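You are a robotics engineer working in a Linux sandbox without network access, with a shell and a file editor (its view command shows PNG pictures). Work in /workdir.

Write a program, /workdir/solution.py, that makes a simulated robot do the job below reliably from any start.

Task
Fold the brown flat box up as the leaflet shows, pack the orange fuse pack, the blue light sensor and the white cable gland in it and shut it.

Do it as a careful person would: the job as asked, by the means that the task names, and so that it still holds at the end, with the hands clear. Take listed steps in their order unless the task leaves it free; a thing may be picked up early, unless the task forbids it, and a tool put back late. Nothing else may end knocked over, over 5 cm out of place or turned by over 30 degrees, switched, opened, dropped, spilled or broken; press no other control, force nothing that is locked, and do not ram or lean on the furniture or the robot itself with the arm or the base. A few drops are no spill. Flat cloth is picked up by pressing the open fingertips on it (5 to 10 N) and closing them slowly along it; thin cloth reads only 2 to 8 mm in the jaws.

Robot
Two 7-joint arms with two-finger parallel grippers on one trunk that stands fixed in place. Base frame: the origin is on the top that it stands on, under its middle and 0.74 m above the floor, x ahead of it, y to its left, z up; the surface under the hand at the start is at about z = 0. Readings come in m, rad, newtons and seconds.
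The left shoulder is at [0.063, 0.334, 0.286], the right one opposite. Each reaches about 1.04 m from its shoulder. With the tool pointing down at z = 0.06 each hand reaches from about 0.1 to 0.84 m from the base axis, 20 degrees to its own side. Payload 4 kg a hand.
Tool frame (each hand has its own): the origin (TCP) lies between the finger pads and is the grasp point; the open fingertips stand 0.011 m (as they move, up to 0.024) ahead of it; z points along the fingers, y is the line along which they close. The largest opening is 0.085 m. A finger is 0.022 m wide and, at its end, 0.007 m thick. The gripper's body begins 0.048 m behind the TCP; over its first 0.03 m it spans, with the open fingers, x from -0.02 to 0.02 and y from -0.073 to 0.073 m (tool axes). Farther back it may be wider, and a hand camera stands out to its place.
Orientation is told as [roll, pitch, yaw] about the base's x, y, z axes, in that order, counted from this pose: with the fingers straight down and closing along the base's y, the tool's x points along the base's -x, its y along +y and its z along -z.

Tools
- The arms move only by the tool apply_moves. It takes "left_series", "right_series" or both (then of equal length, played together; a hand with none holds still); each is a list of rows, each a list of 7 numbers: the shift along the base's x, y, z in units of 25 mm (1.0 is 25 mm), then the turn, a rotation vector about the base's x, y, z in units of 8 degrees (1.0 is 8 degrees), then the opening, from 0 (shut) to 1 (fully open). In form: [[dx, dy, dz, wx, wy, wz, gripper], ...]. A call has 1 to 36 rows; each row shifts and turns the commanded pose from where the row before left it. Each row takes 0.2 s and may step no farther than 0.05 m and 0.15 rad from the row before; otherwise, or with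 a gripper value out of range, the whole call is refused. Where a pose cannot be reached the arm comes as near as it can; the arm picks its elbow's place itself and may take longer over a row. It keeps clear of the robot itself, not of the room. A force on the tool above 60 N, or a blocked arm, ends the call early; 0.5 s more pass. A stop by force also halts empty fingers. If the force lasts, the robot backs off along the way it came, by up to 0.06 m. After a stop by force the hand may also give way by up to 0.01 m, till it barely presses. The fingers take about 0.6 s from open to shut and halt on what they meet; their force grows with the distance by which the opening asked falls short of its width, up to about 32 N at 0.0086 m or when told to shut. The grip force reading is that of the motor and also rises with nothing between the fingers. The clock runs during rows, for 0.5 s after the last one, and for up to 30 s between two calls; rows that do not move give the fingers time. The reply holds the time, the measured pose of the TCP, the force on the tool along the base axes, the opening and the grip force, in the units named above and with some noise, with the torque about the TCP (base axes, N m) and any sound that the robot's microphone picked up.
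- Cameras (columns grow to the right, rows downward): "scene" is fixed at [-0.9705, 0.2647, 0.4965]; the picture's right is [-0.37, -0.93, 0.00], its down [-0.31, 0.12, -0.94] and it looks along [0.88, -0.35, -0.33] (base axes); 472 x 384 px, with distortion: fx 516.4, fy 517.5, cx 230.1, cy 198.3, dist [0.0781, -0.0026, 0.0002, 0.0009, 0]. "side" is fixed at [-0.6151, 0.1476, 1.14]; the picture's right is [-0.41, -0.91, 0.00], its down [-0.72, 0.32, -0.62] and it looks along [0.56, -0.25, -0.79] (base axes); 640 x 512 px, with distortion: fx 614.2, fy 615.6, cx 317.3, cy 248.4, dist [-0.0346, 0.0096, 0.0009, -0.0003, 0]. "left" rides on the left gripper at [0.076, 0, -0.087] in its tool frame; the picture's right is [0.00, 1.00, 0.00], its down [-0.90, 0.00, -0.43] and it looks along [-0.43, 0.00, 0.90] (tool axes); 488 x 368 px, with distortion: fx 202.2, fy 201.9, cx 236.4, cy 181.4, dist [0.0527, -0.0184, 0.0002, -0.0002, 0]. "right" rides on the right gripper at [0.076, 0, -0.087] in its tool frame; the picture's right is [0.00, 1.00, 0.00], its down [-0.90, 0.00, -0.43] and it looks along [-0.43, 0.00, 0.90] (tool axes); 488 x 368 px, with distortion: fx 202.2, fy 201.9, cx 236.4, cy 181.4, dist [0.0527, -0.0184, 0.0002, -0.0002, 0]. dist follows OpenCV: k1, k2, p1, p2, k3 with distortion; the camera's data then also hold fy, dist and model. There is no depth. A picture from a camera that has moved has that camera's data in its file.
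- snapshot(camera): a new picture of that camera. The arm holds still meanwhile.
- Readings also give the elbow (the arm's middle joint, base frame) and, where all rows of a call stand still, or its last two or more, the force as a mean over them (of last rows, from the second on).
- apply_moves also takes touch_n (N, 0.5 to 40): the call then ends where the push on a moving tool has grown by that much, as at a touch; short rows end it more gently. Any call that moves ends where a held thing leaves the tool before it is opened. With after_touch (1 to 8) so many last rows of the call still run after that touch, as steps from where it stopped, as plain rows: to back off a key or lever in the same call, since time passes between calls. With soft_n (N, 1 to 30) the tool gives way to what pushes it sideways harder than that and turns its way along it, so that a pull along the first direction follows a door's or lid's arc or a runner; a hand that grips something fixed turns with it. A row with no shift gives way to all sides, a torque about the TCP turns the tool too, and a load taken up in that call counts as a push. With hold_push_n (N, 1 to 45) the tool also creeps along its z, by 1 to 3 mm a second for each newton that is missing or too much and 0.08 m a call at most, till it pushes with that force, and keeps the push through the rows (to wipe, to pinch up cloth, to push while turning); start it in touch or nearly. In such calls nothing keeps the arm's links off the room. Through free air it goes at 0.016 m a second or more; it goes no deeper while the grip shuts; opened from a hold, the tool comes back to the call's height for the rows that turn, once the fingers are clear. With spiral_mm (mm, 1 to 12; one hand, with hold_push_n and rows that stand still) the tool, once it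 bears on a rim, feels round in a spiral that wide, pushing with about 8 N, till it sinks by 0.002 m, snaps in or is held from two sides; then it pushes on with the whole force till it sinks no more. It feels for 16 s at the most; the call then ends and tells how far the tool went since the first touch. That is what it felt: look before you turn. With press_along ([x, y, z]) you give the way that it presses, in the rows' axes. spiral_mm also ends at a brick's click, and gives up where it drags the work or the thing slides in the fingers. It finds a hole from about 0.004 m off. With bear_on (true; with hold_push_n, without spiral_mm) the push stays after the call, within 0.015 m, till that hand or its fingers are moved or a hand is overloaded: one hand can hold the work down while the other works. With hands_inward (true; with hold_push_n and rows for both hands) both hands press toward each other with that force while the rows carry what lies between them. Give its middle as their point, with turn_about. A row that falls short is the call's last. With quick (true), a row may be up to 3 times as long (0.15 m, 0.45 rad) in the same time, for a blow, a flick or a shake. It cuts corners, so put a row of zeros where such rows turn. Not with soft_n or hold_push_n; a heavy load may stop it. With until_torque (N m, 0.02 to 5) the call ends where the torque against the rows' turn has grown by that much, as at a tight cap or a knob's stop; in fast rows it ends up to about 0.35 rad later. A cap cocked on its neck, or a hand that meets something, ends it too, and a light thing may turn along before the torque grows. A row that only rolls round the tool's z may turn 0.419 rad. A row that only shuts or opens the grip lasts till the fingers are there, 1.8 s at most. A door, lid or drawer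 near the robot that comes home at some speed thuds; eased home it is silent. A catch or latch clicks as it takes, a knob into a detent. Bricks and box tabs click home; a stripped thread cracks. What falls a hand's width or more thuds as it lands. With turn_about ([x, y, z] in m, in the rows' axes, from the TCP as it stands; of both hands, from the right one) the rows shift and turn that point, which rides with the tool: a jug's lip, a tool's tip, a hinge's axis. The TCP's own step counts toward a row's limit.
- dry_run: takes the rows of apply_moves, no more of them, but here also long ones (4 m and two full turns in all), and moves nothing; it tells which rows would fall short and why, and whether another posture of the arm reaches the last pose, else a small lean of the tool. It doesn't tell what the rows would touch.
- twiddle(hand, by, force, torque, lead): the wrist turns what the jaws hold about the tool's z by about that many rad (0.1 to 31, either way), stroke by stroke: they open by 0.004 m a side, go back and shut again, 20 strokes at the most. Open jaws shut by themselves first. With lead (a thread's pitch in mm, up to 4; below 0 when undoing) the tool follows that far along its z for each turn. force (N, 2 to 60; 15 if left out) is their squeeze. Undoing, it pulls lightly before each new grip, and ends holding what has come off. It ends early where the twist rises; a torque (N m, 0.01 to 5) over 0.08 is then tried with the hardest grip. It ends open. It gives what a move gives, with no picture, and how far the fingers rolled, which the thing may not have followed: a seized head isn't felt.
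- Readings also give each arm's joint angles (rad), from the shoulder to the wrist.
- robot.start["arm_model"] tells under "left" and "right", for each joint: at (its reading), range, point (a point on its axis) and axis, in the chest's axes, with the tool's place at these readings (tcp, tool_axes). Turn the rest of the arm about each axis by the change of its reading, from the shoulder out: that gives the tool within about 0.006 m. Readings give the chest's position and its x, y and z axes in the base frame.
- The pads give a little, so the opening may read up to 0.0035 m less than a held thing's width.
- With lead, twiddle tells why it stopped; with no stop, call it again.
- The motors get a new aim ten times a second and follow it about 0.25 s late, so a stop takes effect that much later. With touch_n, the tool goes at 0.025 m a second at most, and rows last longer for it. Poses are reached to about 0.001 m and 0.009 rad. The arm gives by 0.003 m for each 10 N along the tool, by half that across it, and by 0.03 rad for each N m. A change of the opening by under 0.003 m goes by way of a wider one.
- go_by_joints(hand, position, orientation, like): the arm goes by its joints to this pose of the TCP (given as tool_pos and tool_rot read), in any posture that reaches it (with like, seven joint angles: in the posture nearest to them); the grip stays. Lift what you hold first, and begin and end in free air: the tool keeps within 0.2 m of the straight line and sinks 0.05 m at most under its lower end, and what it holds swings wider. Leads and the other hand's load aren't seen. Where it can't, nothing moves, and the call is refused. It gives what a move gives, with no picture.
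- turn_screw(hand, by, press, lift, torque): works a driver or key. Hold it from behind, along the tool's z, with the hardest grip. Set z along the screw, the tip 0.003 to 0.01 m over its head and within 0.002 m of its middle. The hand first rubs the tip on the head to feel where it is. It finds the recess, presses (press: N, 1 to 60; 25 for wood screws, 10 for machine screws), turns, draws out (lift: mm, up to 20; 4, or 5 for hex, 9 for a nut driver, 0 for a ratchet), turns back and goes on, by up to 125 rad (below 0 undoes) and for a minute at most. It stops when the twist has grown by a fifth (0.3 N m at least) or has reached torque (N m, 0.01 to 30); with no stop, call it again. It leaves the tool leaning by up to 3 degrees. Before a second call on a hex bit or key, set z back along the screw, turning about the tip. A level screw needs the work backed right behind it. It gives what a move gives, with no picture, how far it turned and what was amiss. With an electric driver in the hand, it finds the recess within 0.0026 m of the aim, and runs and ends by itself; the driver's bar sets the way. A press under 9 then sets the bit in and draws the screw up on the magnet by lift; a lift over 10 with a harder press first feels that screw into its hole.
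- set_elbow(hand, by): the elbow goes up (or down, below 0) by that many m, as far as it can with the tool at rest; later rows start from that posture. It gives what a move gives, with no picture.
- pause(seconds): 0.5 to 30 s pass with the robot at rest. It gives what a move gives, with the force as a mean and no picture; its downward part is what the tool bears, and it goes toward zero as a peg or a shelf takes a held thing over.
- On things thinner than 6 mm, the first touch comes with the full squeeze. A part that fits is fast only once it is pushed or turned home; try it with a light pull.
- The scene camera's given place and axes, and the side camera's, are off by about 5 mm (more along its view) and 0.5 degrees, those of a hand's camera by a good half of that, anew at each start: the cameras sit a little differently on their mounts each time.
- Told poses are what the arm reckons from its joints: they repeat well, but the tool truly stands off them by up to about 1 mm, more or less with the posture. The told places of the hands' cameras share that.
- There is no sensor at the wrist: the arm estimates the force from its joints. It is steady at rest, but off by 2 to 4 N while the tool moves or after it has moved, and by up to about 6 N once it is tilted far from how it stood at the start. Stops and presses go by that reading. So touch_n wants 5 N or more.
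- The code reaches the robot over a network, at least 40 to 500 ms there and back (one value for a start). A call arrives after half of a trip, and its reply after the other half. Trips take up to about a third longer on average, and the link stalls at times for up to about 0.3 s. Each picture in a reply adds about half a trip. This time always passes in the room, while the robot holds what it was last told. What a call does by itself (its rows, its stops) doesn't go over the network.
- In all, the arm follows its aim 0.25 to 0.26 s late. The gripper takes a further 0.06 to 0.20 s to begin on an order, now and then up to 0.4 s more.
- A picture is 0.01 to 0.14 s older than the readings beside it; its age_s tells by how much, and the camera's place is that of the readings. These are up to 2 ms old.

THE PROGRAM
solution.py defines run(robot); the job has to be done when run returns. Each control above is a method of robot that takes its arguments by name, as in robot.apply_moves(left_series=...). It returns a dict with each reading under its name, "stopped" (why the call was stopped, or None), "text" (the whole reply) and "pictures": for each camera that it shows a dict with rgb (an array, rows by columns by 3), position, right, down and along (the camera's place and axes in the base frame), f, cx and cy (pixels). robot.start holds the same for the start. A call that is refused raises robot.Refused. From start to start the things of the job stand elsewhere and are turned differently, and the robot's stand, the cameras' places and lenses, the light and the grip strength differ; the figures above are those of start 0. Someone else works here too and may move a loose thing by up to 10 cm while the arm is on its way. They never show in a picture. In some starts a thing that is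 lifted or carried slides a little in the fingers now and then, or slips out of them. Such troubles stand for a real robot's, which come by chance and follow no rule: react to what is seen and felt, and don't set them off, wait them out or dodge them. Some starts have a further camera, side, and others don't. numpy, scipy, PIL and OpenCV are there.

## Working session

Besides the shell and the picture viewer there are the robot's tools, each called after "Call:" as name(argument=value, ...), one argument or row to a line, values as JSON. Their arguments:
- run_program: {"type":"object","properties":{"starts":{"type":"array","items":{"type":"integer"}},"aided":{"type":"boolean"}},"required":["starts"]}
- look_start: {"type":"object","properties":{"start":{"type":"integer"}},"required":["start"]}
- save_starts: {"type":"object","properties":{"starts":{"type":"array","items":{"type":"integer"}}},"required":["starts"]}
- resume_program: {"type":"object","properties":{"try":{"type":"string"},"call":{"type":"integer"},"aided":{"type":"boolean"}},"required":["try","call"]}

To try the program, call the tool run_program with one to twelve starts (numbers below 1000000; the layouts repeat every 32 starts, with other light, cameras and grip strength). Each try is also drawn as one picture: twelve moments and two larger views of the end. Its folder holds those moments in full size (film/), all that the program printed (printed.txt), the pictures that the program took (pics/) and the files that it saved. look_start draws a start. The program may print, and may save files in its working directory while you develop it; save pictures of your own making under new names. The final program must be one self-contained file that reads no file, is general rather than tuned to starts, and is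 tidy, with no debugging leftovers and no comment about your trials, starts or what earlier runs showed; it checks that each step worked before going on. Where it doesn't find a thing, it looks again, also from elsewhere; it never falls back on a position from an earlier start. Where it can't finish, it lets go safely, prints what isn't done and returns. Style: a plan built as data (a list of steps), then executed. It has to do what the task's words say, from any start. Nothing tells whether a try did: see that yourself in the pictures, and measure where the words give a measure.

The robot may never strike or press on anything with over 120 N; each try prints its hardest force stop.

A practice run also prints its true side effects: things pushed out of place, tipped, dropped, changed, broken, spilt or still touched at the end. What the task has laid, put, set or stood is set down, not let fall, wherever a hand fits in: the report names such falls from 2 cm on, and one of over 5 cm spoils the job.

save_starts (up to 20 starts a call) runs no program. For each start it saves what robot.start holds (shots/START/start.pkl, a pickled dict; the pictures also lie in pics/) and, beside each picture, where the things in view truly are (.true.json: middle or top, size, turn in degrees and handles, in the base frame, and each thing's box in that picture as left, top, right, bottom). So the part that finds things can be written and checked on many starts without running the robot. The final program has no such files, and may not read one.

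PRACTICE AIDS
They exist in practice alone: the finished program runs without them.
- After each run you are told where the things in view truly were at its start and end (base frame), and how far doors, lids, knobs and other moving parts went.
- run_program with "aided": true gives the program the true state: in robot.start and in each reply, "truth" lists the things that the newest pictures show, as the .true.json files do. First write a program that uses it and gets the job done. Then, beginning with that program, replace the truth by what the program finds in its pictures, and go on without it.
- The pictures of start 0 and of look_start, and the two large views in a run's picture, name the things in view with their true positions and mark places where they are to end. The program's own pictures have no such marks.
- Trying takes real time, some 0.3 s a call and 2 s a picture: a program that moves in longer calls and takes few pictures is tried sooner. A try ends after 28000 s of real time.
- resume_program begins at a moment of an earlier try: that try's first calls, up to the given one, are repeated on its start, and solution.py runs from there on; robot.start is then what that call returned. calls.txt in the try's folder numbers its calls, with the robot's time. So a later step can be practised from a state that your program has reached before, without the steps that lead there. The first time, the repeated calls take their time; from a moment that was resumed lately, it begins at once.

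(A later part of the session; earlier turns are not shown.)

```bash
cd /workdir && cat src/4_planner.py src/2_arms.py
```

```text
# ---------------------------------------------------------------- planning

class Room:
    """What stands round the arms: the robot's own posts, the leaflet, and the pegboard behind the bench."""
    WAYS = unit(np.vstack([grid((-1, 0, 1), (-1, 0, 1), (0,))[[0, 1, 2, 3, 5, 6, 7, 8]], Z,
                           [(x, y, z) for x in (-300, 0, 300) for y, z in ((-265, 152.5), (265, 40.5), (0, 300))]]))
    EXTENT = (LEAFLET @ WAYS.T).max(0)

    def __init__(self):
        self.leaflet = self.bench = None
        self.doubt = 40.0
        self.dead_ends = []

    def to_posts(self, points):
        gaps = []
        for start, end, radius in POSTS:
            along = np.clip((points - start) @ (end - start) / norm(end - start) ** 2, 0, 1)
            gaps.append(norm(points - start - along[..., None] * (end - start)) - radius)
        return np.minimum.reduce(gaps)

    def to_furniture(self, points):
        gaps = np.full(points.shape[:-1], 999.0)
        if self.leaflet is not None:
            gaps = (to_local(self.leaflet, points) @ self.WAYS.T - self.EXTENT).max(-1)
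        if self.bench is not None:
            gaps = np.minimum(gaps, BENCH_HALF[1] + 10 - to_local(self.bench, points)[..., 1])
        return gaps - self.doubt

    def gap(self, balls):
        return (np.minimum(self.to_posts(balls.centres) - 6, self.to_furniture(balls.centres)) - balls.radii).min(-1)

    def inside(self, points):
        """How far points are within the edges of the bench."""
        return (BENCH_HALF - np.abs(to_local(self.bench, points)[..., :2])).min(-1)

    def ease(self, hand, q, opening):
        """How far postures are from all limits and obstacles: 0 at one, 1 or more when well clear."""
        balls = body_balls(hand, q, opening)
        upper = SHOULDER[hand] + (balls.centres[..., -5:-4, :] - SHOULDER[hand]) * np.linspace(0.15, 0.8, 3)[:, None]
        own = norm(balls.centres[..., :-10, None, :] - upper[..., None, :, :]) - balls.radii[:-10, None]
        return np.minimum.reduce([
            (np.minimum(q - JOINT_LOW, JOINT_HIGH - q).min(-1) - 0.05) / 0.25, (q[..., 3] - 0.3) / 0.5,
            (np.abs(q[..., 5]) - 0.1) / 0.25, self.gap(balls) / 35, (own.min((-1, -2)) - 85) / 35,
            *[norm(q - end) / 0.4 - 1 for arm, end in self.dead_ends if arm == hand]])

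    def rough_ease(self, role, hand, places):
        """A quick guess at the ease of each of a role's styles (columns) at many places (rows)."""
        wrists = to_world(places, role.wrists.reshape(-1, 3)).reshape(len(places), *role.wrists.shape)
        reach = norm(wrists - SHOULDER[hand])
        bend = np.arccos(np.clip((reach ** 2 - UPPER_ARM ** 2 - FOREARM ** 2) / (2 * UPPER_ARM * FOREARM), -1, 1))
        ease = np.minimum((JOINT_HIGH[3] - 0.05 - bend) / 0.25, (bend - 0.3) / 0.5).min(-1) * (hand in role.hands)
        i, j = np.nonzero(ease > 0)
        if len(i):
            wrists, ahead = wrists[i, j], role.axes[j, :, :, 2] @ spin(-places[i, 2])
            arms = []
            for swing in (-50, 0, 50):
                elbows = elbow_for(hand, wrists, swing)
                bend = np.arccos(np.clip((unit(wrists - elbows) * ahead).sum(-1), -1, 1))
                centres, radii = arm_balls(hand, elbows, wrists)
                gap = self.gap(Balls(centres[..., 3::2, :], radii[3::2]))
                arms.append(np.minimum((JOINT_HIGH[5] - 0.05 - bend) / 0.25, gap / 35).min(-1))
            palms = Balls(to_world(places[i], role.bulk.centres[j]), role.bulk.radii)
            ease[i, j] = np.minimum.reduce([ease[i, j], np.max(arms, 0), self.gap(palms) / 35])
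        return np.minimum(ease, 1)


class Style(NamedTuple):
    """One way of holding the hand for a motion: gives the pose for the motion's coordinates."""
    pose: Callable
    cost: float = 0.0


class Role:
    """A hand's share of a step: the styles that keep it off the card and the bench, tried at key coordinates."""

    def __init__(self, styles, keys, card=(), touching=6, margin=0.0):
        self.keys, self.hands, card = keys, HANDS, dots(card, margin)
        kept = []
        for style in styles:
            poses = [style.pose(*key) for key in keys]
            balls = [hand_balls(pose.opening) for pose in poses]
            palms = np.array([pose.point + b[:, :3] @ pose.axes.T for pose, b in zip(poses, balls)])
            radii = balls[0][:, 3]
            if (Balls(palms[:, touching:], radii[touching:]).gap(card).min() > -1
                    and (palms[:, 6:, 2] - radii[6:]).min() > 2):
                kept.append((style, [p.point for p in poses], [p.axes for p in poses], palms))
        if not kept:
            raise Trouble("no room for the hand")
        self.styles, *arrays = zip(*kept)
        self.points, self.axes, palms = (np.array(column) for column in arrays)
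        self.openings = [pose.opening for pose in poses]
        self.costs = np.array([style.cost for style in self.styles])
        self.wrists = self.points - WRIST_TO_TCP * self.axes[..., 2]
        self.palms = Balls(palms.reshape(len(kept), -1, 3), np.tile(radii, len(keys)))
        big = np.tile(np.isin(np.arange(len(radii)), (0, 8, 9, 13, 15, 18, 20)), len(keys))
        self.bulk = Balls(self.palms.centres[:, big], self.palms.radii[big])


@cache
def hands_ease(first, second):
    """For each pair of two roles' styles, how well the hands keep clear of each other."""
    return np.array([(second.bulk.gap(Balls(centres, first.bulk.radii)) - 4) / 30 for centres in first.bulk.centres])


class Trial(NamedTuple):
    """A role played by one hand in one style, from the posture q on."""
    hand: str
    role: Role
    style: Style
    q: np.ndarray
    swept: Balls
    ease: float
    cost: float


class Choice(NamedTuple):
    trials: tuple
    ease: float
    worth: float


def trials(room, role, hand, place, q_now, loose):
    """The best ways for a hand to play a role, found by following the arm through the keys."""
    rough = room.rough_ease(role, hand, place[None])[0]
    best = [i for i in np.argsort(role.costs - rough) if rough[i] > 0][:48]
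    if not best:
        return []
    way, swing, flip = grid(best, np.arange(-75, 76, 25), (1, -1)).T
    way = way.astype(int)
    points, axes = to_world(place, role.points)[way], spin(place[2]) @ role.axes[way]
    first = q = postures(hand, points[:, 0], axes[:, 0], swing, flip)
    ease, swept = np.ones(len(q)), []
    cost = role.costs[way] + np.abs(swing) / 600 + norm(q - q_now) / 60
    for k, opening in enumerate(role.openings):
        for share in (1 / 4, 1 / 3, 1 / 2, 1, 1) if k else (0,):
            q = follow(hand, q, points[:, k], axes[:, k], share)
            ease = np.minimum(ease, room.ease(hand, q, opening))
        swept.append(body_balls(hand, q, opening))
        ok = ease > 0
        if not ok.any():
            return []
        way, first, q, ease, cost, points, axes = (a[ok] for a in (way, first, q, ease, cost, points, axes))
        swept = [Balls(balls.centres[ok], balls.radii) for balls in swept]
    swept = joined(swept)
    cost = cost + 0.3 * (swept.gap(loose) < 0)
    found = []
    for i in np.argsort(cost - ease):
        if sum(trial.style is role.styles[way[i]] for trial in found) < 4:
            found.append(Trial(hand, role, role.styles[way[i]], first[i], Balls(swept.centres[i], swept.radii),
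                               ease[i], cost[i]))
    return found


def choose(room, roles, place, joints, loose, hands=HANDS):
    """The hands, styles and postures that play one or two roles best at a place, or None."""
    options = []
    for order in itertools.permutations(hands, len(roles)):
        columns = [trials(room, role, hand, place, joints[hand], loose) for role, hand in zip(roles, order)]
        for team in itertools.product(*columns):
            ease = min(trial.ease for trial in team)
            options.append(Choice(team, ease, ease - sum(trial.cost for trial in team)))
    best = None
    for option in sorted(options, key=lambda option: -option.worth):
        if best and option.worth <= best.worth:
            break
        ease = option.ease
        if len(roles) == 2:
            a, b = option.trials
            if hands_ease(*roles)[a.role.styles.index(a.style), b.role.styles.index(b.style)] <= 0:
                continue
            ease = min(ease, (a.swept.gap(b.swept) - 4) / 30)
        if ease > 0 and (not best or option.worth - option.ease + ease > best.worth):
            best = Choice(option.trials, ease, option.worth - option.ease + ease)
    return best


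def rough_worth(room, roles, places):
    """A quick guess at how well one or two roles can be played at many places; -inf where not at all."""
    best = np.full(len(places), -np.inf)
    for order in itertools.permutations(HANDS, len(roles)):
        rows, tables = np.arange(len(places)), []
        for role, hand in zip(roles, order):
            table = room.rough_ease(role, hand, places[rows]) if len(rows) else np.zeros((0, len(role.styles)))
            ok = table.max(1) > 0
            rows, tables = rows[ok], [t[ok] for t in tables + [table]]
        ease, cost = tables[0], roles[0].costs
        if len(roles) == 2:
            ease = np.minimum(np.minimum(ease[:, :, None], tables[1][:, None]), hands_ease(*roles))
            cost = cost[:, None] + roles[1].costs
        worth = np.where(ease > 0, ease - cost, -np.inf).reshape(len(rows), cost.size).max(1)
        best[rows] = np.maximum(best[rows], worth)
    return best


class Airspace:
    """Where one arm may travel, among the room, the card and other bodies."""

    def __init__(self, room, hand, opening, card, bodies):
        self.room, self.hand, self.opening, self.bodies = room, hand, opening, bodies
        self.card = cKDTree(card)
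        self.random = np.random.default_rng()

    def freedom(self, q):
        balls = body_balls(self.hand, q, self.opening)
        near = self.card.query(balls.centres, distance_upper_bound=100)[0]
        low = (np.minimum(near - 15, balls.centres[..., 2] - 60) - balls.radii).min(-1)
        return np.minimum.reduce([low, self.room.gap(balls) - 5, balls.gap(self.bodies) - 15])

    def fit_for_a_stop(self, q):
        """Which postures are free and easy, with the fingers pointing downward."""
        _, _, tcp, axes, _ = links(self.hand, q)
        fit = (axes[:, 2, 2] < -0.4) & (tcp[:, 2] < 750) & (self.room.ease(self.hand, q, self.opening) > 0)
        if fit.any():
            fit[fit] = self.freedom(q[fit]) > 8
        return fit

    def postures_near(self, q):
        q = q + self.random.normal(size=q.shape) * self.random.choice([0.12, 0.25, 0.5, 0.9], (len(q), 1))
        return q[self.fit_for_a_stop(q)]

    def free(self, ends, a, b):
        """Whether straight joint moves are free; near the given ends they may be as tight as those are."""
        q = a[..., None, :] + (b - a)[..., None, :] * np.linspace(0, 1, 12 + int(6 * norm(b - a).max()))[:, None]
        least = (self.freedom(ends) - 2 + 25 * norm(q[..., None, :] - ends)).min(-1)
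        return (self.freedom(q) > np.minimum(0, least)).all(-1)

    def grow(self, tree, targets, free):
        """Lengthens a tree's paths, each target drawing the nearest of them some way toward itself."""
        tips = np.array([path[-1] for path in tree])
        nearest = cdist(targets, tips).argmin(1)
        ends = tips[nearest] + (targets - tips[nearest]) * self.random.choice([0.3, 0.6, 1, 1], (len(targets), 1))
        fit = np.nonzero(self.fit_for_a_stop(ends))[0][:160]
        if len(fit):
            tree += [tree[nearest[i]] + [ends[i]] for i in fit[free(tips[nearest[fit]], ends[fit])]]
        return np.array([path[-1] for path in tree]), np.array([norm(np.diff(path, axis=0)).sum() for path in tree])

    def route(self, start, goal, rounds=8):
        """Postures that lead from one posture to another by straight joint moves, or None."""
        free = partial(self.free, np.array([start, goal]))
        if free(start, goal):
            return [goal]
        out, back = [[start]], [[goal]]
        seeds = start + (goal - start) * self.random.uniform(-0.2, 1.2, (1200, 1)).clip(0, 1)
        for k in range(rounds):
            targets = self.postures_near(seeds)
            if not len(targets):
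                continue
            (a, to_a), (b, to_b) = (self.grow(tree, targets, free) for tree in (out, back))
            length = to_a[:, None] + (1.5 + 2 * k) * cdist(a, b) + to_b
            i, j = np.unravel_index(np.argsort(length, None)[:160], length.shape)
            for n in np.nonzero(free(a[i], b[j]))[0][:1]:
                path, route = np.array(out[i[n]] + back[j[n]][::-1]), []
                while len(path) > 1:
                    path = path[1 + np.nonzero(free(path[0], path[1:]))[0].max(initial=0):]
                    route.append(path[0])
                return route
            seeds = self.random.choice(np.vstack([a, b, targets]), 1200)
        return None

    def way_out(self, start, work):
        """A route to the nearest posture that is well clear of some work, or None."""
        q = self.postures_near(np.tile(start, (3000, 1)))
        q = q[body_balls(self.hand, q, self.opening).gap(work) > 45]
        if not len(q):
            return None
        q = q[np.argsort(norm(q - start))[:240]]
        q = q[np.argsort(~self.free(start[None], start, q), kind="stable")]
        return next(filter(None, (self.route(start, goal, 2) for goal in q[::1 + len(q) // 8])), None)


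# ---------------------------------------------------------------- the arms

HANDS = ("left", "right")
OTHER = {"left": "right", "right": "left"}
UPPER_ARM, FOREARM, WRIST_TO_TCP = 420.8, 314.4, 309.5
SHOULDER = {"left": np.array([60, 330, 285.8]), "right": np.array([60, -330, 285.8])}
JOINT_SIGN = {"left": np.array([-1, 1, 1, 1, 1, 1, 1]), "right": np.array([1, 1, -1, 1, -1, 1, -1])}
JOINT_LOW = np.array([-3.054, -2.199, -3.054, 0.035, -3.054, -2.042, -3.054])
JOINT_HIGH = np.array([3.054, 2.199, 3.054, 2.531, 3.054, 2.042, 3.054])
FLANGE = np.diag([-1.0, -1, 1])
TOOL_DOWN = np.diag([-1.0, 1, -1])
OPEN = 85.0
CAMERA_AT = np.array([76.0, 0, -87])
POSTS = [(np.array(a, float), np.array(b, float), radius) for a, b, radius in [
    ((0, 0, 0), (0, 0, 40), 50), ((-85, 0, 90), (30, 0, 90), 36), ((0, 0, 100), (-190, 0, 820), 24),
    ((-190, -40, 860), (-190, 40, 860), 110), *[(top * [1, 1, 0], top, 56) for top in SHOULDER.values()]]]


class Pose(NamedTuple):
    """Where the TCP is, the tool's axes, and the opening."""
    point: np.ndarray
    axes: np.ndarray
    opening: float

    def at(self, place):
        return Pose(to_world(place, self.point[None])[0], spin(place[2]) @ self.axes, self.opening)

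    def shifted(self, by):
        return self._replace(point=self.point + by)


def tip_ahead(opening):
    """How far the fingertips stand ahead of the TCP."""
    return np.sqrt(57.5 ** 2 - (37 - (OPEN - opening) / 2) ** 2) - 33


def tip_at(point, axes, opening=0.0, offset=(0, 0, 0)):
    """The pose that puts the middle of the fingertips, or a tool point that far from it, at a point."""
    return Pose(np.asarray(point, float) - axes @ (offset + Z * tip_ahead(opening)), axes, float(opening))


def tip_of(pose, offset=(0, 0, 0)):
    return pose.point + pose.axes @ (offset + Z * tip_ahead(pose.opening))


def facing(camera):
    """Tool axes with the fingers straight down and the camera on the given side."""
    camera = unit(camera)
    return np.array([camera, np.cross(-Z, camera), -Z]).T


def lean(toward, angle):
    """The rotation that tips an upright hand's wrist toward a level direction."""
    return turn(np.cross(Z, toward), angle)


def hand_balls(opening):
    """Balls (x, y, z, radius) in the tool frame that hold the hand; the first four are the pads."""
    half, tip = opening / 2, tip_ahead(opening)
    fingers = [(half + 2, tip - 9, 10), (half + 3, tip - 26, 11), (half * 0.8 + 14, tip - 48, 16),
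               (half * 0.45 + 28, -40, 17), (half * 0.2 + 44, -60, 19), (28, -66, 22)]
    balls = [(0, side * y, z, r) for y, z, r in fingers for side in (-1, 1)]
    balls += [(0, 0, -62, 20), (0, 0, -108, 42), (0, 0, -145, 43), (84, 0, -100, 25), (56, 0, -108, 18),
              (-40, 0, -102, 23), (62, -25, -165, 25), (62, 25, -165, 25), (0, 0, -195, 45), (0, 0, -250, 47)]
    return np.array(balls, float)


def links(hand, q):
    """Elbow, wrist, TCP, tool axes and the joints' axes for joint angles (..., 7)."""
    angles = q * JOINT_SIGN[hand]
    R, axes, ahead = np.eye(3), [], []
    for i in range(7):
        R = R @ about(2 - i % 2, angles[..., i])
        axes.append(R[..., 2 - i % 2] * JOINT_SIGN[hand][i])
        ahead.append(R[..., 2])
    elbow = SHOULDER[hand] + UPPER_ARM * ahead[1]
    wrist = elbow + FOREARM * ahead[3]
    return elbow, wrist, wrist + WRIST_TO_TCP * ahead[5], R @ FLANGE, np.stack(axes, -2)


def elbow_for(hand, wrist, swing):
    """The elbow for a wrist point, swung by so many degrees from its highest place."""
    reach = np.clip(norm(wrist - SHOULDER[hand]), 110, UPPER_ARM + FOREARM - 0.01)[..., None]
    way = unit(wrist - SHOULDER[hand])
    along = (UPPER_ARM ** 2 - FOREARM ** 2 + reach ** 2) / (2 * reach)
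    up = unit(Z - way * way[..., 2:])
    swing = np.asarray(swing, float)[..., None]
    out = cos(swing) * up + sin(swing) * np.cross(way, up)
    return SHOULDER[hand] + along * way + np.sqrt(np.maximum(UPPER_ARM ** 2 - along ** 2, 0)) * out


def postures(hand, points, axes, swing, flip):
    """Joint angles that reach poses, each with its swing of the elbow and its way of bending the wrist."""
    wrist = points - WRIST_TO_TCP * axes[..., 2]
    elbow = elbow_for(hand, wrist, swing)

    def aim(v, sign=1):
        return np.arctan2(sign * v[:, 1], sign * v[:, 0]), sign * np.arccos(np.clip(v[:, 2], -1, 1))

    t1, t2 = aim(unit(elbow - SHOULDER[hand]))
    R = about(2, t1) @ about(1, t2)
    t3, t4 = aim(np.einsum("nji,nj->ni", R, unit(wrist - elbow)))
    rest = flipped(R @ about(2, t3) @ about(1, t4)) @ axes @ FLANGE
    t5, t6 = aim(rest[..., 2], flip)
    t7 = np.arctan2(flip * rest[:, 2, 1], -flip * rest[:, 2, 0])
    return np.stack([t1, t2, t3, t4, t5, t6, t7], -1) * JOINT_SIGN[hand]


def follow(hand, q, points, axes, share):
    """Joint angles after a share of the way to poses; the arm turns its joints as little as it can."""
    elbow, wrist, tcp, now, spins = links(hand, q)
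    pivots = np.stack([np.broadcast_to(SHOULDER[hand], elbow.shape)] * 3 + [elbow] + [wrist] * 3, -2)
    effect = np.concatenate([np.cross(spins, tcp[..., None, :] - pivots) / 1000, spins], -1)
    miss = np.concatenate([(points - tcp) / 1000, rotvec(axes @ flipped(now))], -1)
    return q + share * (effect @ np.linalg.solve(flipped(effect) @ effect + 1e-5 * np.eye(6), miss[..., None]))[..., 0]


def arm_balls(hand, elbow, wrist):
    """Balls along the upper arm (the first four) and the forearm."""
    upper = SHOULDER[hand] + (elbow - SHOULDER[hand])[..., None, :] * np.linspace(0.4, 1, 4)[:, None]
    fore = elbow[..., None, :] + (wrist - elbow)[..., None, :] * np.linspace(0.25, 1, 4)[:, None]
    return np.concatenate([upper, fore], -2), np.array([52, 48, 54, 60, 50, 44, 48, 54.0])


def body_balls(hand, q, opening):
    """The balls that hold the hand and the arm, for joint angles (..., 7)."""
    elbow, wrist, tcp, axes, _ = links(hand, q)
    balls = hand_balls(opening)
    centres, radii = arm_balls(hand, elbow, wrist)
    palm = tcp[..., None, :] + balls[:, :3] @ flipped(axes)
    return Balls(np.concatenate([palm, centres], -2), np.r_[balls[:, 3], radii])
```

```bash
cd /workdir && cat src/5_robot.py src/8_plan.py; cat devjob.py
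```

```text
# ---------------------------------------------------------------- driving the robot

FEELING = {"speed": 5, "touch_n": 12}
MOST_GIVE = 28.0
NOTCHES = 24


class Arms:
    """The calls that move the arms, with a record of where each hand is told to be."""

    def __init__(self, robot):
        self.robot, self.readings = robot, robot.start
        self.aim = {hand: self.pose(hand) for hand in HANDS}
        self.carrying, self.holder, self.clicks = False, None, 0

    def pose(self, hand):
        axes = Rotation.from_euler("xyz", self.readings[f"{hand}_tool_rot"]).as_matrix() @ TOOL_DOWN
        return Pose(1000 * np.array(self.readings[f"{hand}_tool_pos"]), axes,
                    min(OPEN, 1000 * self.readings[f"{hand}_gripper_width"]))

    def force(self, hand):
        return np.array(self.readings[f"{hand}_wrist_force"])

    def joints(self):
        return {hand: np.array(self.readings[f"{hand}_joint angles"]) for hand in HANDS}

    def balls(self, hand):
        return body_balls(hand, self.joints()[hand], self.pose(hand).opening)

    def call(self, control, **arguments):
        try:
            self.readings = getattr(self.robot, control)(**arguments)
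        except self.robot.Refused as refusal:
            raise Refusal(f"the robot refused: {refusal}") from None
        self.clicks += self.readings["text"].count("click")
        stop = self.readings["stopped"] or ("out of reach" in self.readings["text"] and "a pose was out of reach")
        if stop:
            self.take_stock()
        return stop

    def take_stock(self):
        """Takes the hands to be told to be where they are."""
        self.aim = {hand: self.pose(hand)._replace(opening=self.aim[hand].opening) for hand in HANDS}

    def pause(self, seconds):
        self.call("pause", seconds=seconds)

    def move(self, paths, speed, **options):
        """Takes hands through their poses, in step with each other, at so many mm a row."""
        ahead = [{**self.aim, **dict(zip(paths, poses))} for poses in zip(*paths.values())]
        restarts = 0
        while ahead:
            ahead = [row for a, b in zip([self.aim] + ahead, ahead) for row in self.split(a, b, speed)]
            rows = ahead[:36]
            series = {f"{hand}_series": [self.row(a[hand], b[hand]) for a, b in zip([self.aim] + rows, rows)]
                      for hand in HANDS if hand in paths or restarts}
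            stop = self.call("apply_moves", **series, **options)
            if not stop:
                self.aim, ahead = rows[-1], ahead[36:]
            elif "left the tool" in stop and not self.carrying and restarts < 6:
                ahead, restarts = ahead[int(re.search(r"row (\d+)", stop)[1]) - 1:], restarts + 1
            else:
                raise Trouble(stop)

    @staticmethod
    def split(start, end, speed):
        turns = {hand: rotvec(end[hand].axes @ start[hand].axes.T) for hand in HANDS}
        count = int(np.ceil(max(1, *[max(norm(end[hand].point - start[hand].point) / speed, norm(turns[hand]) / 0.13)
                                     for hand in HANDS]) - 1e-6))
        return [{hand: Pose(start[hand].point + share * (end[hand].point - start[hand].point),
                            cv2.Rodrigues(share * turns[hand])[0] @ start[hand].axes,
                            start[hand].opening + share * (end[hand].opening - start[hand].opening))
                 for hand in HANDS} for share in np.arange(1, count) / count] + [end]

    @staticmethod
    def row(start, end):
        """The opening goes by whole notches, since the gripper takes a smaller change by way of a wider opening."""
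        return np.r_[(end.point - start.point) / 25, np.degrees(rotvec(end.axes @ start.axes.T)) / 8,
                     np.round(np.clip(end.opening / OPEN, 0, 1) * NOTCHES) / NOTCHES].tolist()

    def travel(self, hand, posture):
        """Goes by the joints to a posture, in hops that stay near their straight lines."""
        start, route = self.joints()[hand], [posture]
        while route:
            _, _, tcp, axes, _ = links(hand, np.linspace(start, route[0], 9))
            if norm(tcp - np.linspace(tcp[0], tcp[-1], 9)).max() > 120 or tcp[:, 2].min() < tcp[::8, 2].min() - 25:
                route.insert(0, (start + route[0]) / 2)
                continue
            start = route.pop(0)
            stop = self.call("go_by_joints", hand=hand, position=(tcp[-1] / 1000).tolist(), like=start.tolist(),
                             orientation=Rotation.from_matrix(axes[-1] @ TOOL_DOWN).as_euler("xyz").tolist())
            if stop:
                raise Trouble(stop)
            self.aim = {**self.aim, hand: Pose(tcp[-1], axes[-1], self.aim[hand].opening)}

    def open_to(self, openings):
        paths = {hand: [self.aim[hand]._replace(opening=opening)] for hand, opening in openings.items()
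                 if abs(opening - self.aim[hand].opening) > 0.5}
        if paths:
            self.move(paths, 10)

    def to_height(self, hand, height, **options):
        """Takes a hand's fingertips straight up or down to a height, as far as they will go."""
        with suppress(Trouble):
            self.move({hand: [self.aim[hand].shifted(Z * (height - tip_of(self.aim[hand])[2]))]}, 10, **options)

    def withdraw(self):
        """Sets down whatever is held and lifts the hands straight up, last the one that holds the box down."""
        carrying, self.carrying = self.carrying, False
        for hand in sorted(HANDS, key=lambda hand: hand == self.holder):
            if self.aim[hand].opening < self.pose(hand).opening - 3:
                if carrying:
                    self.to_height(hand, 6, touch_n=7)
                with suppress(Trouble):
                    self.open_to({hand: min(OPEN, self.pose(hand).opening + 16)})
            if tip_of(self.pose(hand))[2] < 105:
                self.to_height(hand, 125)
        self.take_stock()


class Worker:
    """A hand at work in its chosen style, in a frame that stands at a place."""

    def __init__(self, arms, trial, place):
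        self.arms, self.hand, self.style, self.place = arms, trial.hand, trial.style, place
        self.hover = trial.role.keys[0]
        self.bias = ORIGIN

    def poses(self, path):
        return [self.style.pose(*coordinates).at(self.place) for coordinates in path]

    def go(self, *path, speed=6, **options):
        self.arms.move({self.hand: self.poses(path)}, speed, **options)

    def feel(self, *path):
        """Goes through air that ought to be free, and stops if it is not."""
        self.go(*path, **FEELING)

    def tare(self):
        self.bias = self.arms.force(self.hand)

    def force(self):
        return self.arms.force(self.hand) - self.bias

    def give(self):
        """How far the hand stands off from where it is told to be."""
        return self.arms.pose(self.hand).point - self.arms.aim[self.hand].point

    def way(self, start, end):
        """The direction from one set of coordinates to another."""
        a, b = self.poses([start, end])
        return unit(b.point - a.point)

    def press(self, newtons):
        """Bears straight down with a force, short of blocking a soft arm; the hand has to be in touch or nearly."""
        for _ in range(7):
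            force, give = self.force(), self.give()[2]
            miss = Z * newtons - force
            if (miss[2] < 0.1 * newtons or give > MOST_GIVE - 2) and np.abs(miss[:2]).max() < 4 and miss[2] > -4:
                return
            softness = np.clip(give / force[2], 0.3, 1.1) if force[2] > 5 else 0.35
            step = -miss * [0.45, 0.45, 0] - Z * min(miss[2] * softness, MOST_GIVE - give)
            self.arms.move({self.hand: [self.arms.aim[self.hand].shifted(step * min(1, 14 / norm(step)))]}, 4)
        if self.force()[2] < 0.6 * newtons:
            raise Trouble("the hand finds nothing firm to press on")


def together(workers, paths, speed, **options):
    workers[0].arms.move({worker.hand: worker.poses(path) for worker, path in zip(workers, paths)}, speed, **options)


# ---------------------------------------------------------------- the plan

ATTEMPTS = 5


class Step(NamedTuple):
    """What to do and the hands' roles in it; it either folds hinges to (least, usual, most) degrees or packs a part."""
    name: str
    roles: Callable
    act: Callable
    folds: dict = {}
    clicks: int = 0
    part: str = ""
    likely_done: bool = False

    def demand(self, job):
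        return self.roles(job), {name: angles[1] for name, angles in self.folds.items()}

    def done(self, job):
        return self.part in job.packed if self.part else job.arms.clicks >= self.clicks and job.check(self.folds)


PLAN = [
    Step("fold the sides up", lambda job: edge_roles(96.5, 0, 51.5, ()),
         partial(fold_pair, panel="side", width=51.5, newtons=27, angle=166),
         {"left side": (74, 87, 115), "right side": (74, 87, 115)}),
    *[Step(f"turn the {side} {end} ear in", lambda job, key=(side, end): ear_roles(*key, frozen(SIDES_UP), frozen(EARS_IN)),
           fold_ear, {f"{side} {end} ear": (72, 86, 120)}) for end in ("back", "front") for side in SIDES],
    Step("crease the front wall", lambda job: front_roles(False), curl_front,
         {"front wall": (38, 52, 80), "wall top": (42, 76, 130)}),
    Step("roll the inner wall in and lock its tabs", lambda job: front_roles(True), lock_front,
         {"front wall": (76, 90, 110)}, clicks=2),
    *[Step(f"see that the {side} back ear is still in", lambda job, key=(side, "back"): ear_roles(*key, frozen(TRAY)),
           fold_ear, {f"{side} back ear": (74, 86, 120)}, likely_done=True) for side in SIDES],
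    Step("fold the lid's wings", lambda job: edge_roles(92.2, 215, 43.8, frozen(TRAY)),
         partial(fold_pair, panel="wing", width=43.8, newtons=25, angle=168),
         {"left wing": (82, 98, 135), "right wing": (82, 98, 135)}),
    Step("fold the lid's flap", lambda job: flap_roles(), fold_flap, {"flap": (44, 60, 115)}),
    Step("fold the back wall up", lambda job: back_wall_roles(), fold_back_wall, {"back wall": (24, 37, 90)}),
    *[Step(f"pack the {name}", partial(packing_roles, name=name), partial(pack, name=name), part=name) for name in PARTS],
    Step("shut the lid", lambda job: shutting_roles(), shut_lid, {"back wall": (78, 89, 105), "lid": (85, 93, 110)}),
]


def carry_out(job, steps):
    """Does the first of the steps and checks it, in several attempts if need be; tells whether it worked."""
    step = steps[0]
    job.room.dead_ends, job.shunned = [], []
    for attempt in range(ATTEMPTS):
        try:
            if step.likely_done and not attempt and step.done(job):
                return True
            try:
                demands = [coming.demand(job) for coming in [step, *[s for s in steps[1:] if not s.likely_done][:5]]]
                job.settle(demands, move_anyway=attempt >= 2)
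                step.act(job, demands[0][0])
            except Trouble as trouble:
                print(f"{step.name}: {trouble}")
                job.arms.withdraw()
            if step.done(job):
                return True
            print(f"{step.name}: not yet as it should be")
        except Trouble as trouble:
            print(f"{step.name}, while checking: {trouble}")
            job.arms.withdraw()
    return False


def run(robot):
    job, steps = Job(robot), list(PLAN)
    try:
        job.survey()
        while steps and carry_out(job, steps):
            print("done:", steps.pop(0).name)
    except Trouble as trouble:
        print(trouble)
    job.arms.withdraw()
    if steps:
        print("not done:", "; ".join(step.name for step in steps))
import sys,os,time,pickle,glob,builtins,traceback,shutil
import main; from main import *
np.set_printoptions(precision=1,suppress=True,linewidth=250)
ST=np.array([[1,-1],[1,1]])/2**.5
def st(p): return np.r_[ST@p[:2],wrap(p[2])].round()
def pl(t): return np.array([1000*t['centre'][0],1000*t['centre'][1],t['yaw']])
def df(a,b): e=a-b; e[2]=wrap(e[2]); return e
ALIAS={'lid flap':'flap','left lid wing':'left wing','right lid wing':'right wing','':'box'}
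SHORT={n:''.join(w[0] for w in n.split()) if ' ' in n else n for n in PANELS}
LOG=None
def log(*a):
    global LOG
    if LOG is None: LOG=open('log.txt','w')
    builtins.print(*a,file=LOG,flush=True)
class Tap:
    """passes calls on, logs them, keeps the truth"""
    def __init__(s,r):
        s.r=r; s.start=r.start; s.Refused=r.Refused; s.n=0; s.T={}; s.fresh=set(); s.job=None; s.was={}; s.note(r.start); s.clock=0
    def note(s,o):
        t=o.get('truth') or []
        if isinstance(t,dict): t=t.get('things',t)
        s.fresh=set()
        for x in t:
            n=x['name'].replace('brown flat box','').strip(); n=ALIAS.get(n,n); s.T[n]=x; s.fresh.add(n)
    def angles(s): return {n:s.T[n]['now'] for n in PANELS if n in s.T and 'now' in s.T[n]}
    def __getattr__(s,name):
        def f(**k):
            s.n+=1
            try: o=getattr(s.r,name)(**k)
            except s.Refused as e: log(f'   #{s.n} {name} REFUSED',e,{a:np.round(b,3).tolist() if a in('like','position','orientation') else '' for a,b in k.items()},{h:q.round(3).tolist() for h,q in s.job.arms.joints().items()}); raise
            s.note(o); j=s.job; s.clock=o.get('clock',s.clock)
            line=f'   #{s.n} t{s.clock:.0f} {name[:5]} '+k.get('camera','')
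            box=pl(s.T['box']) if 'box' in s.T else j.place if j.place is not None else ORIGIN
            if name!='snapshot':
                j.arms.readings=o
                for h in HANDS:
                    F=spin(-box[2])@j.arms.force(h)
                    if h+'_series' in k or k.get('hand')==h: line+=f" {h[0]}{to_local(box,tip_of(j.arms.pose(h)))} w{j.arms.pose(h).opening:.0f} F{F.round()}"
                    elif norm(F)>8: line+=f' ({h[0]}F{F.round()})'
                odd=[l for l in o['text'].split('\n') if not l.startswith(('left_','right_','chest','clock','stops so far')) and 'joints allow' not in l]
                if odd: line+=' !! '+' | '.join(odd)[:230]
            now=s.angles()
            if 'box' in s.T: now.update(X=box[0],Y=box[1],yaw=box[2],tilt=s.T['box']['tilt'])
            for n,a in now.items():
                if abs(a-s.was.get(n,0))>1.5: line+=f' {SHORT.get(n,n)}={a:.0f}'; s.was[n]=a
            log(line); return o
        return f
ROOMS=pickle.load(open('/workdir/rooms.pkl','rb'))
MH=main.measure_hinges
class DevJob(Job):
    cheat=()
    def view(s,name,picture=None):
        n=0 if picture else s.robot.n+1
        picture=picture or s.robot.snapshot(camera=name)['pictures'][name]
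        r=s.arms.readings
        s.record.append(dict(call=n,name=name,picture={k:v for k,v in picture.items() if k!='rgb'},readings={k:v for k,v in r.items() if k not in('pictures','truth','text')},
            carrying=s.arms.carrying,truth=dict(s.robot.T),fresh=s.robot.fresh,angles=dict(s.angles),place=s.place,step=s.step,why=sys._getframe(1).f_code.co_name+'<'+sys._getframe(2).f_code.co_name+'<'+sys._getframe(3).f_code.co_name+'<'+sys._getframe(4).f_code.co_name))
        pickle.dump(s.record,open('views.pkl','wb'))
        return super().view(name,picture)
    def note_furniture(s,views):
        super().note_furniture(views); R=ROOMS[s.layout]
        log('  leaflet err',None if s.room.leaflet is None else df(s.room.leaflet,R['leaflet']),'bench err',None if s.room.bench is None else df(s.room.bench,R['bench']))
    def note_parts(s,views,names,within=np.inf):
        was=dict(s.parts); seen=super().note_parts(views,names,within); T=s.robot.T
        for n in seen:
            if s.parts[n] is was.get(n): continue
            if n in T: e=df(s.parts[n],pl(T[n])); e[2]=wrap(2*e[2])/2; log('  part',n,'err',e,'doubt',round(seen[n],1))
            else: log('  part',n,s.parts[n],'moved',None if n not in was else round(norm((was[n]-s.parts[n])[:2])),'doubt',round(seen[n],1))
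        return seen
    def survey(s):
        super().survey()
        log('  survey err',df(s.place,ROOMS[s.layout]['box']),'mounts',{n:c.mount for n,c in s.cameras.items()})
    def believe(s,fit):
        was=s.place; ok=super().believe(fit)
        log(f'  fit {ok} n{fit.found} sh{fit.share:.2f} d{fit.doubt:.1f} moved',df(fit.place,was),*(['err',df(fit.place,pl(s.robot.T['box']))] if 'box' in s.robot.T else []))
        return ok
    def check(s,folds):
        def spy(*a):
            m,lead=MH(*a); t=s.robot.angles(); log('  hinges',{SHORT[n]:(round(float(m[n])),t.get(n)) for n in m},'lead',round(lead)); return m,lead
        main.measure_hinges=spy
        ok=super().check(folds); log('  check',ok)
        return ok
    def bring(s,c,*a):
        log(f'  bring ease {c.ease:.2f} box {st(s.place)}',[(t.hand[0],t.role.styles.index(t.style),round(float(t.cost),2),'z',(t.role.axes[t.role.styles.index(t.style),0,:,2]).round(2).tolist(),'x',(t.role.axes[t.role.styles.index(t.style),0,:,0]).round(1).tolist()) for t in c.trials])
        ok=super().bring(c,*a)
        if not ok: log('  BRING FAILED')
        return ok
def go(robot,cheat=('box','parts','room'),resume=None,steps=None):
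    shutil.copy('/workdir/main.py','main_copy.py'); os.makedirs('st',exist_ok=True); t0=time.time()
    def say(*a): log('>>',*a); builtins.print(*a)
    main.print=say
    tap=Tap(robot); layout=int(os.getcwd().split('start')[-1].split('_')[0])%32
    if resume:
        if isinstance(resume,dict): resume=resume[int(os.getcwd().split('start')[-1].split('_')[0])]
        S=pickle.load(open(f'/workdir/runs/{resume[0]}/st/{resume[1]}.pkl','rb'))
        job=DevJob.__new__(DevJob); job.__dict__.update(S['job']); job.robot=tap; tap.n=resume[1]; tap.T={**S['T'],**tap.T}
        job.arms=Arms.__new__(Arms); job.arms.clicks=0; job.arms.__dict__.update(S['arms']); job.room.__dict__.setdefault('dead_ends',[]); job.__dict__.setdefault('packed',set()); job.arms.__dict__.setdefault('holder',None); job.arms.robot=tap; k=S['k']
    else: job=DevJob(tap); k=0
    tap.job=job; job.cheat=cheat if tap.T else (); job.layout=layout; job.record=[]; job.step='survey'
    try:
        if not resume: job.survey()
        while k<(len(PLAN) if steps is None else steps):
            pickle.dump(dict(job={a:b for a,b in job.__dict__.items() if a not in('robot','arms','record')},arms={a:b for a,b in job.arms.__dict__.items() if a!='robot'},T=tap.T,k=k),open(f'st/{tap.n}.pkl','wb'))
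            job.step=PLAN[k].name; log(f'== {k} {job.step} call {tap.n} t{tap.clock:.0f} wall {time.time()-t0:.0f}')
            if not carry_out(job,PLAN[k:]): say('GAVE UP at',job.step); break
            k+=1
    except Trouble as t: say('TROUBLE',t)
    except Exception: say('CRASH',traceback.format_exc())
    log(f'== end {k} call {tap.n} t{tap.clock:.0f} wall {time.time()-t0:.0f}')
```

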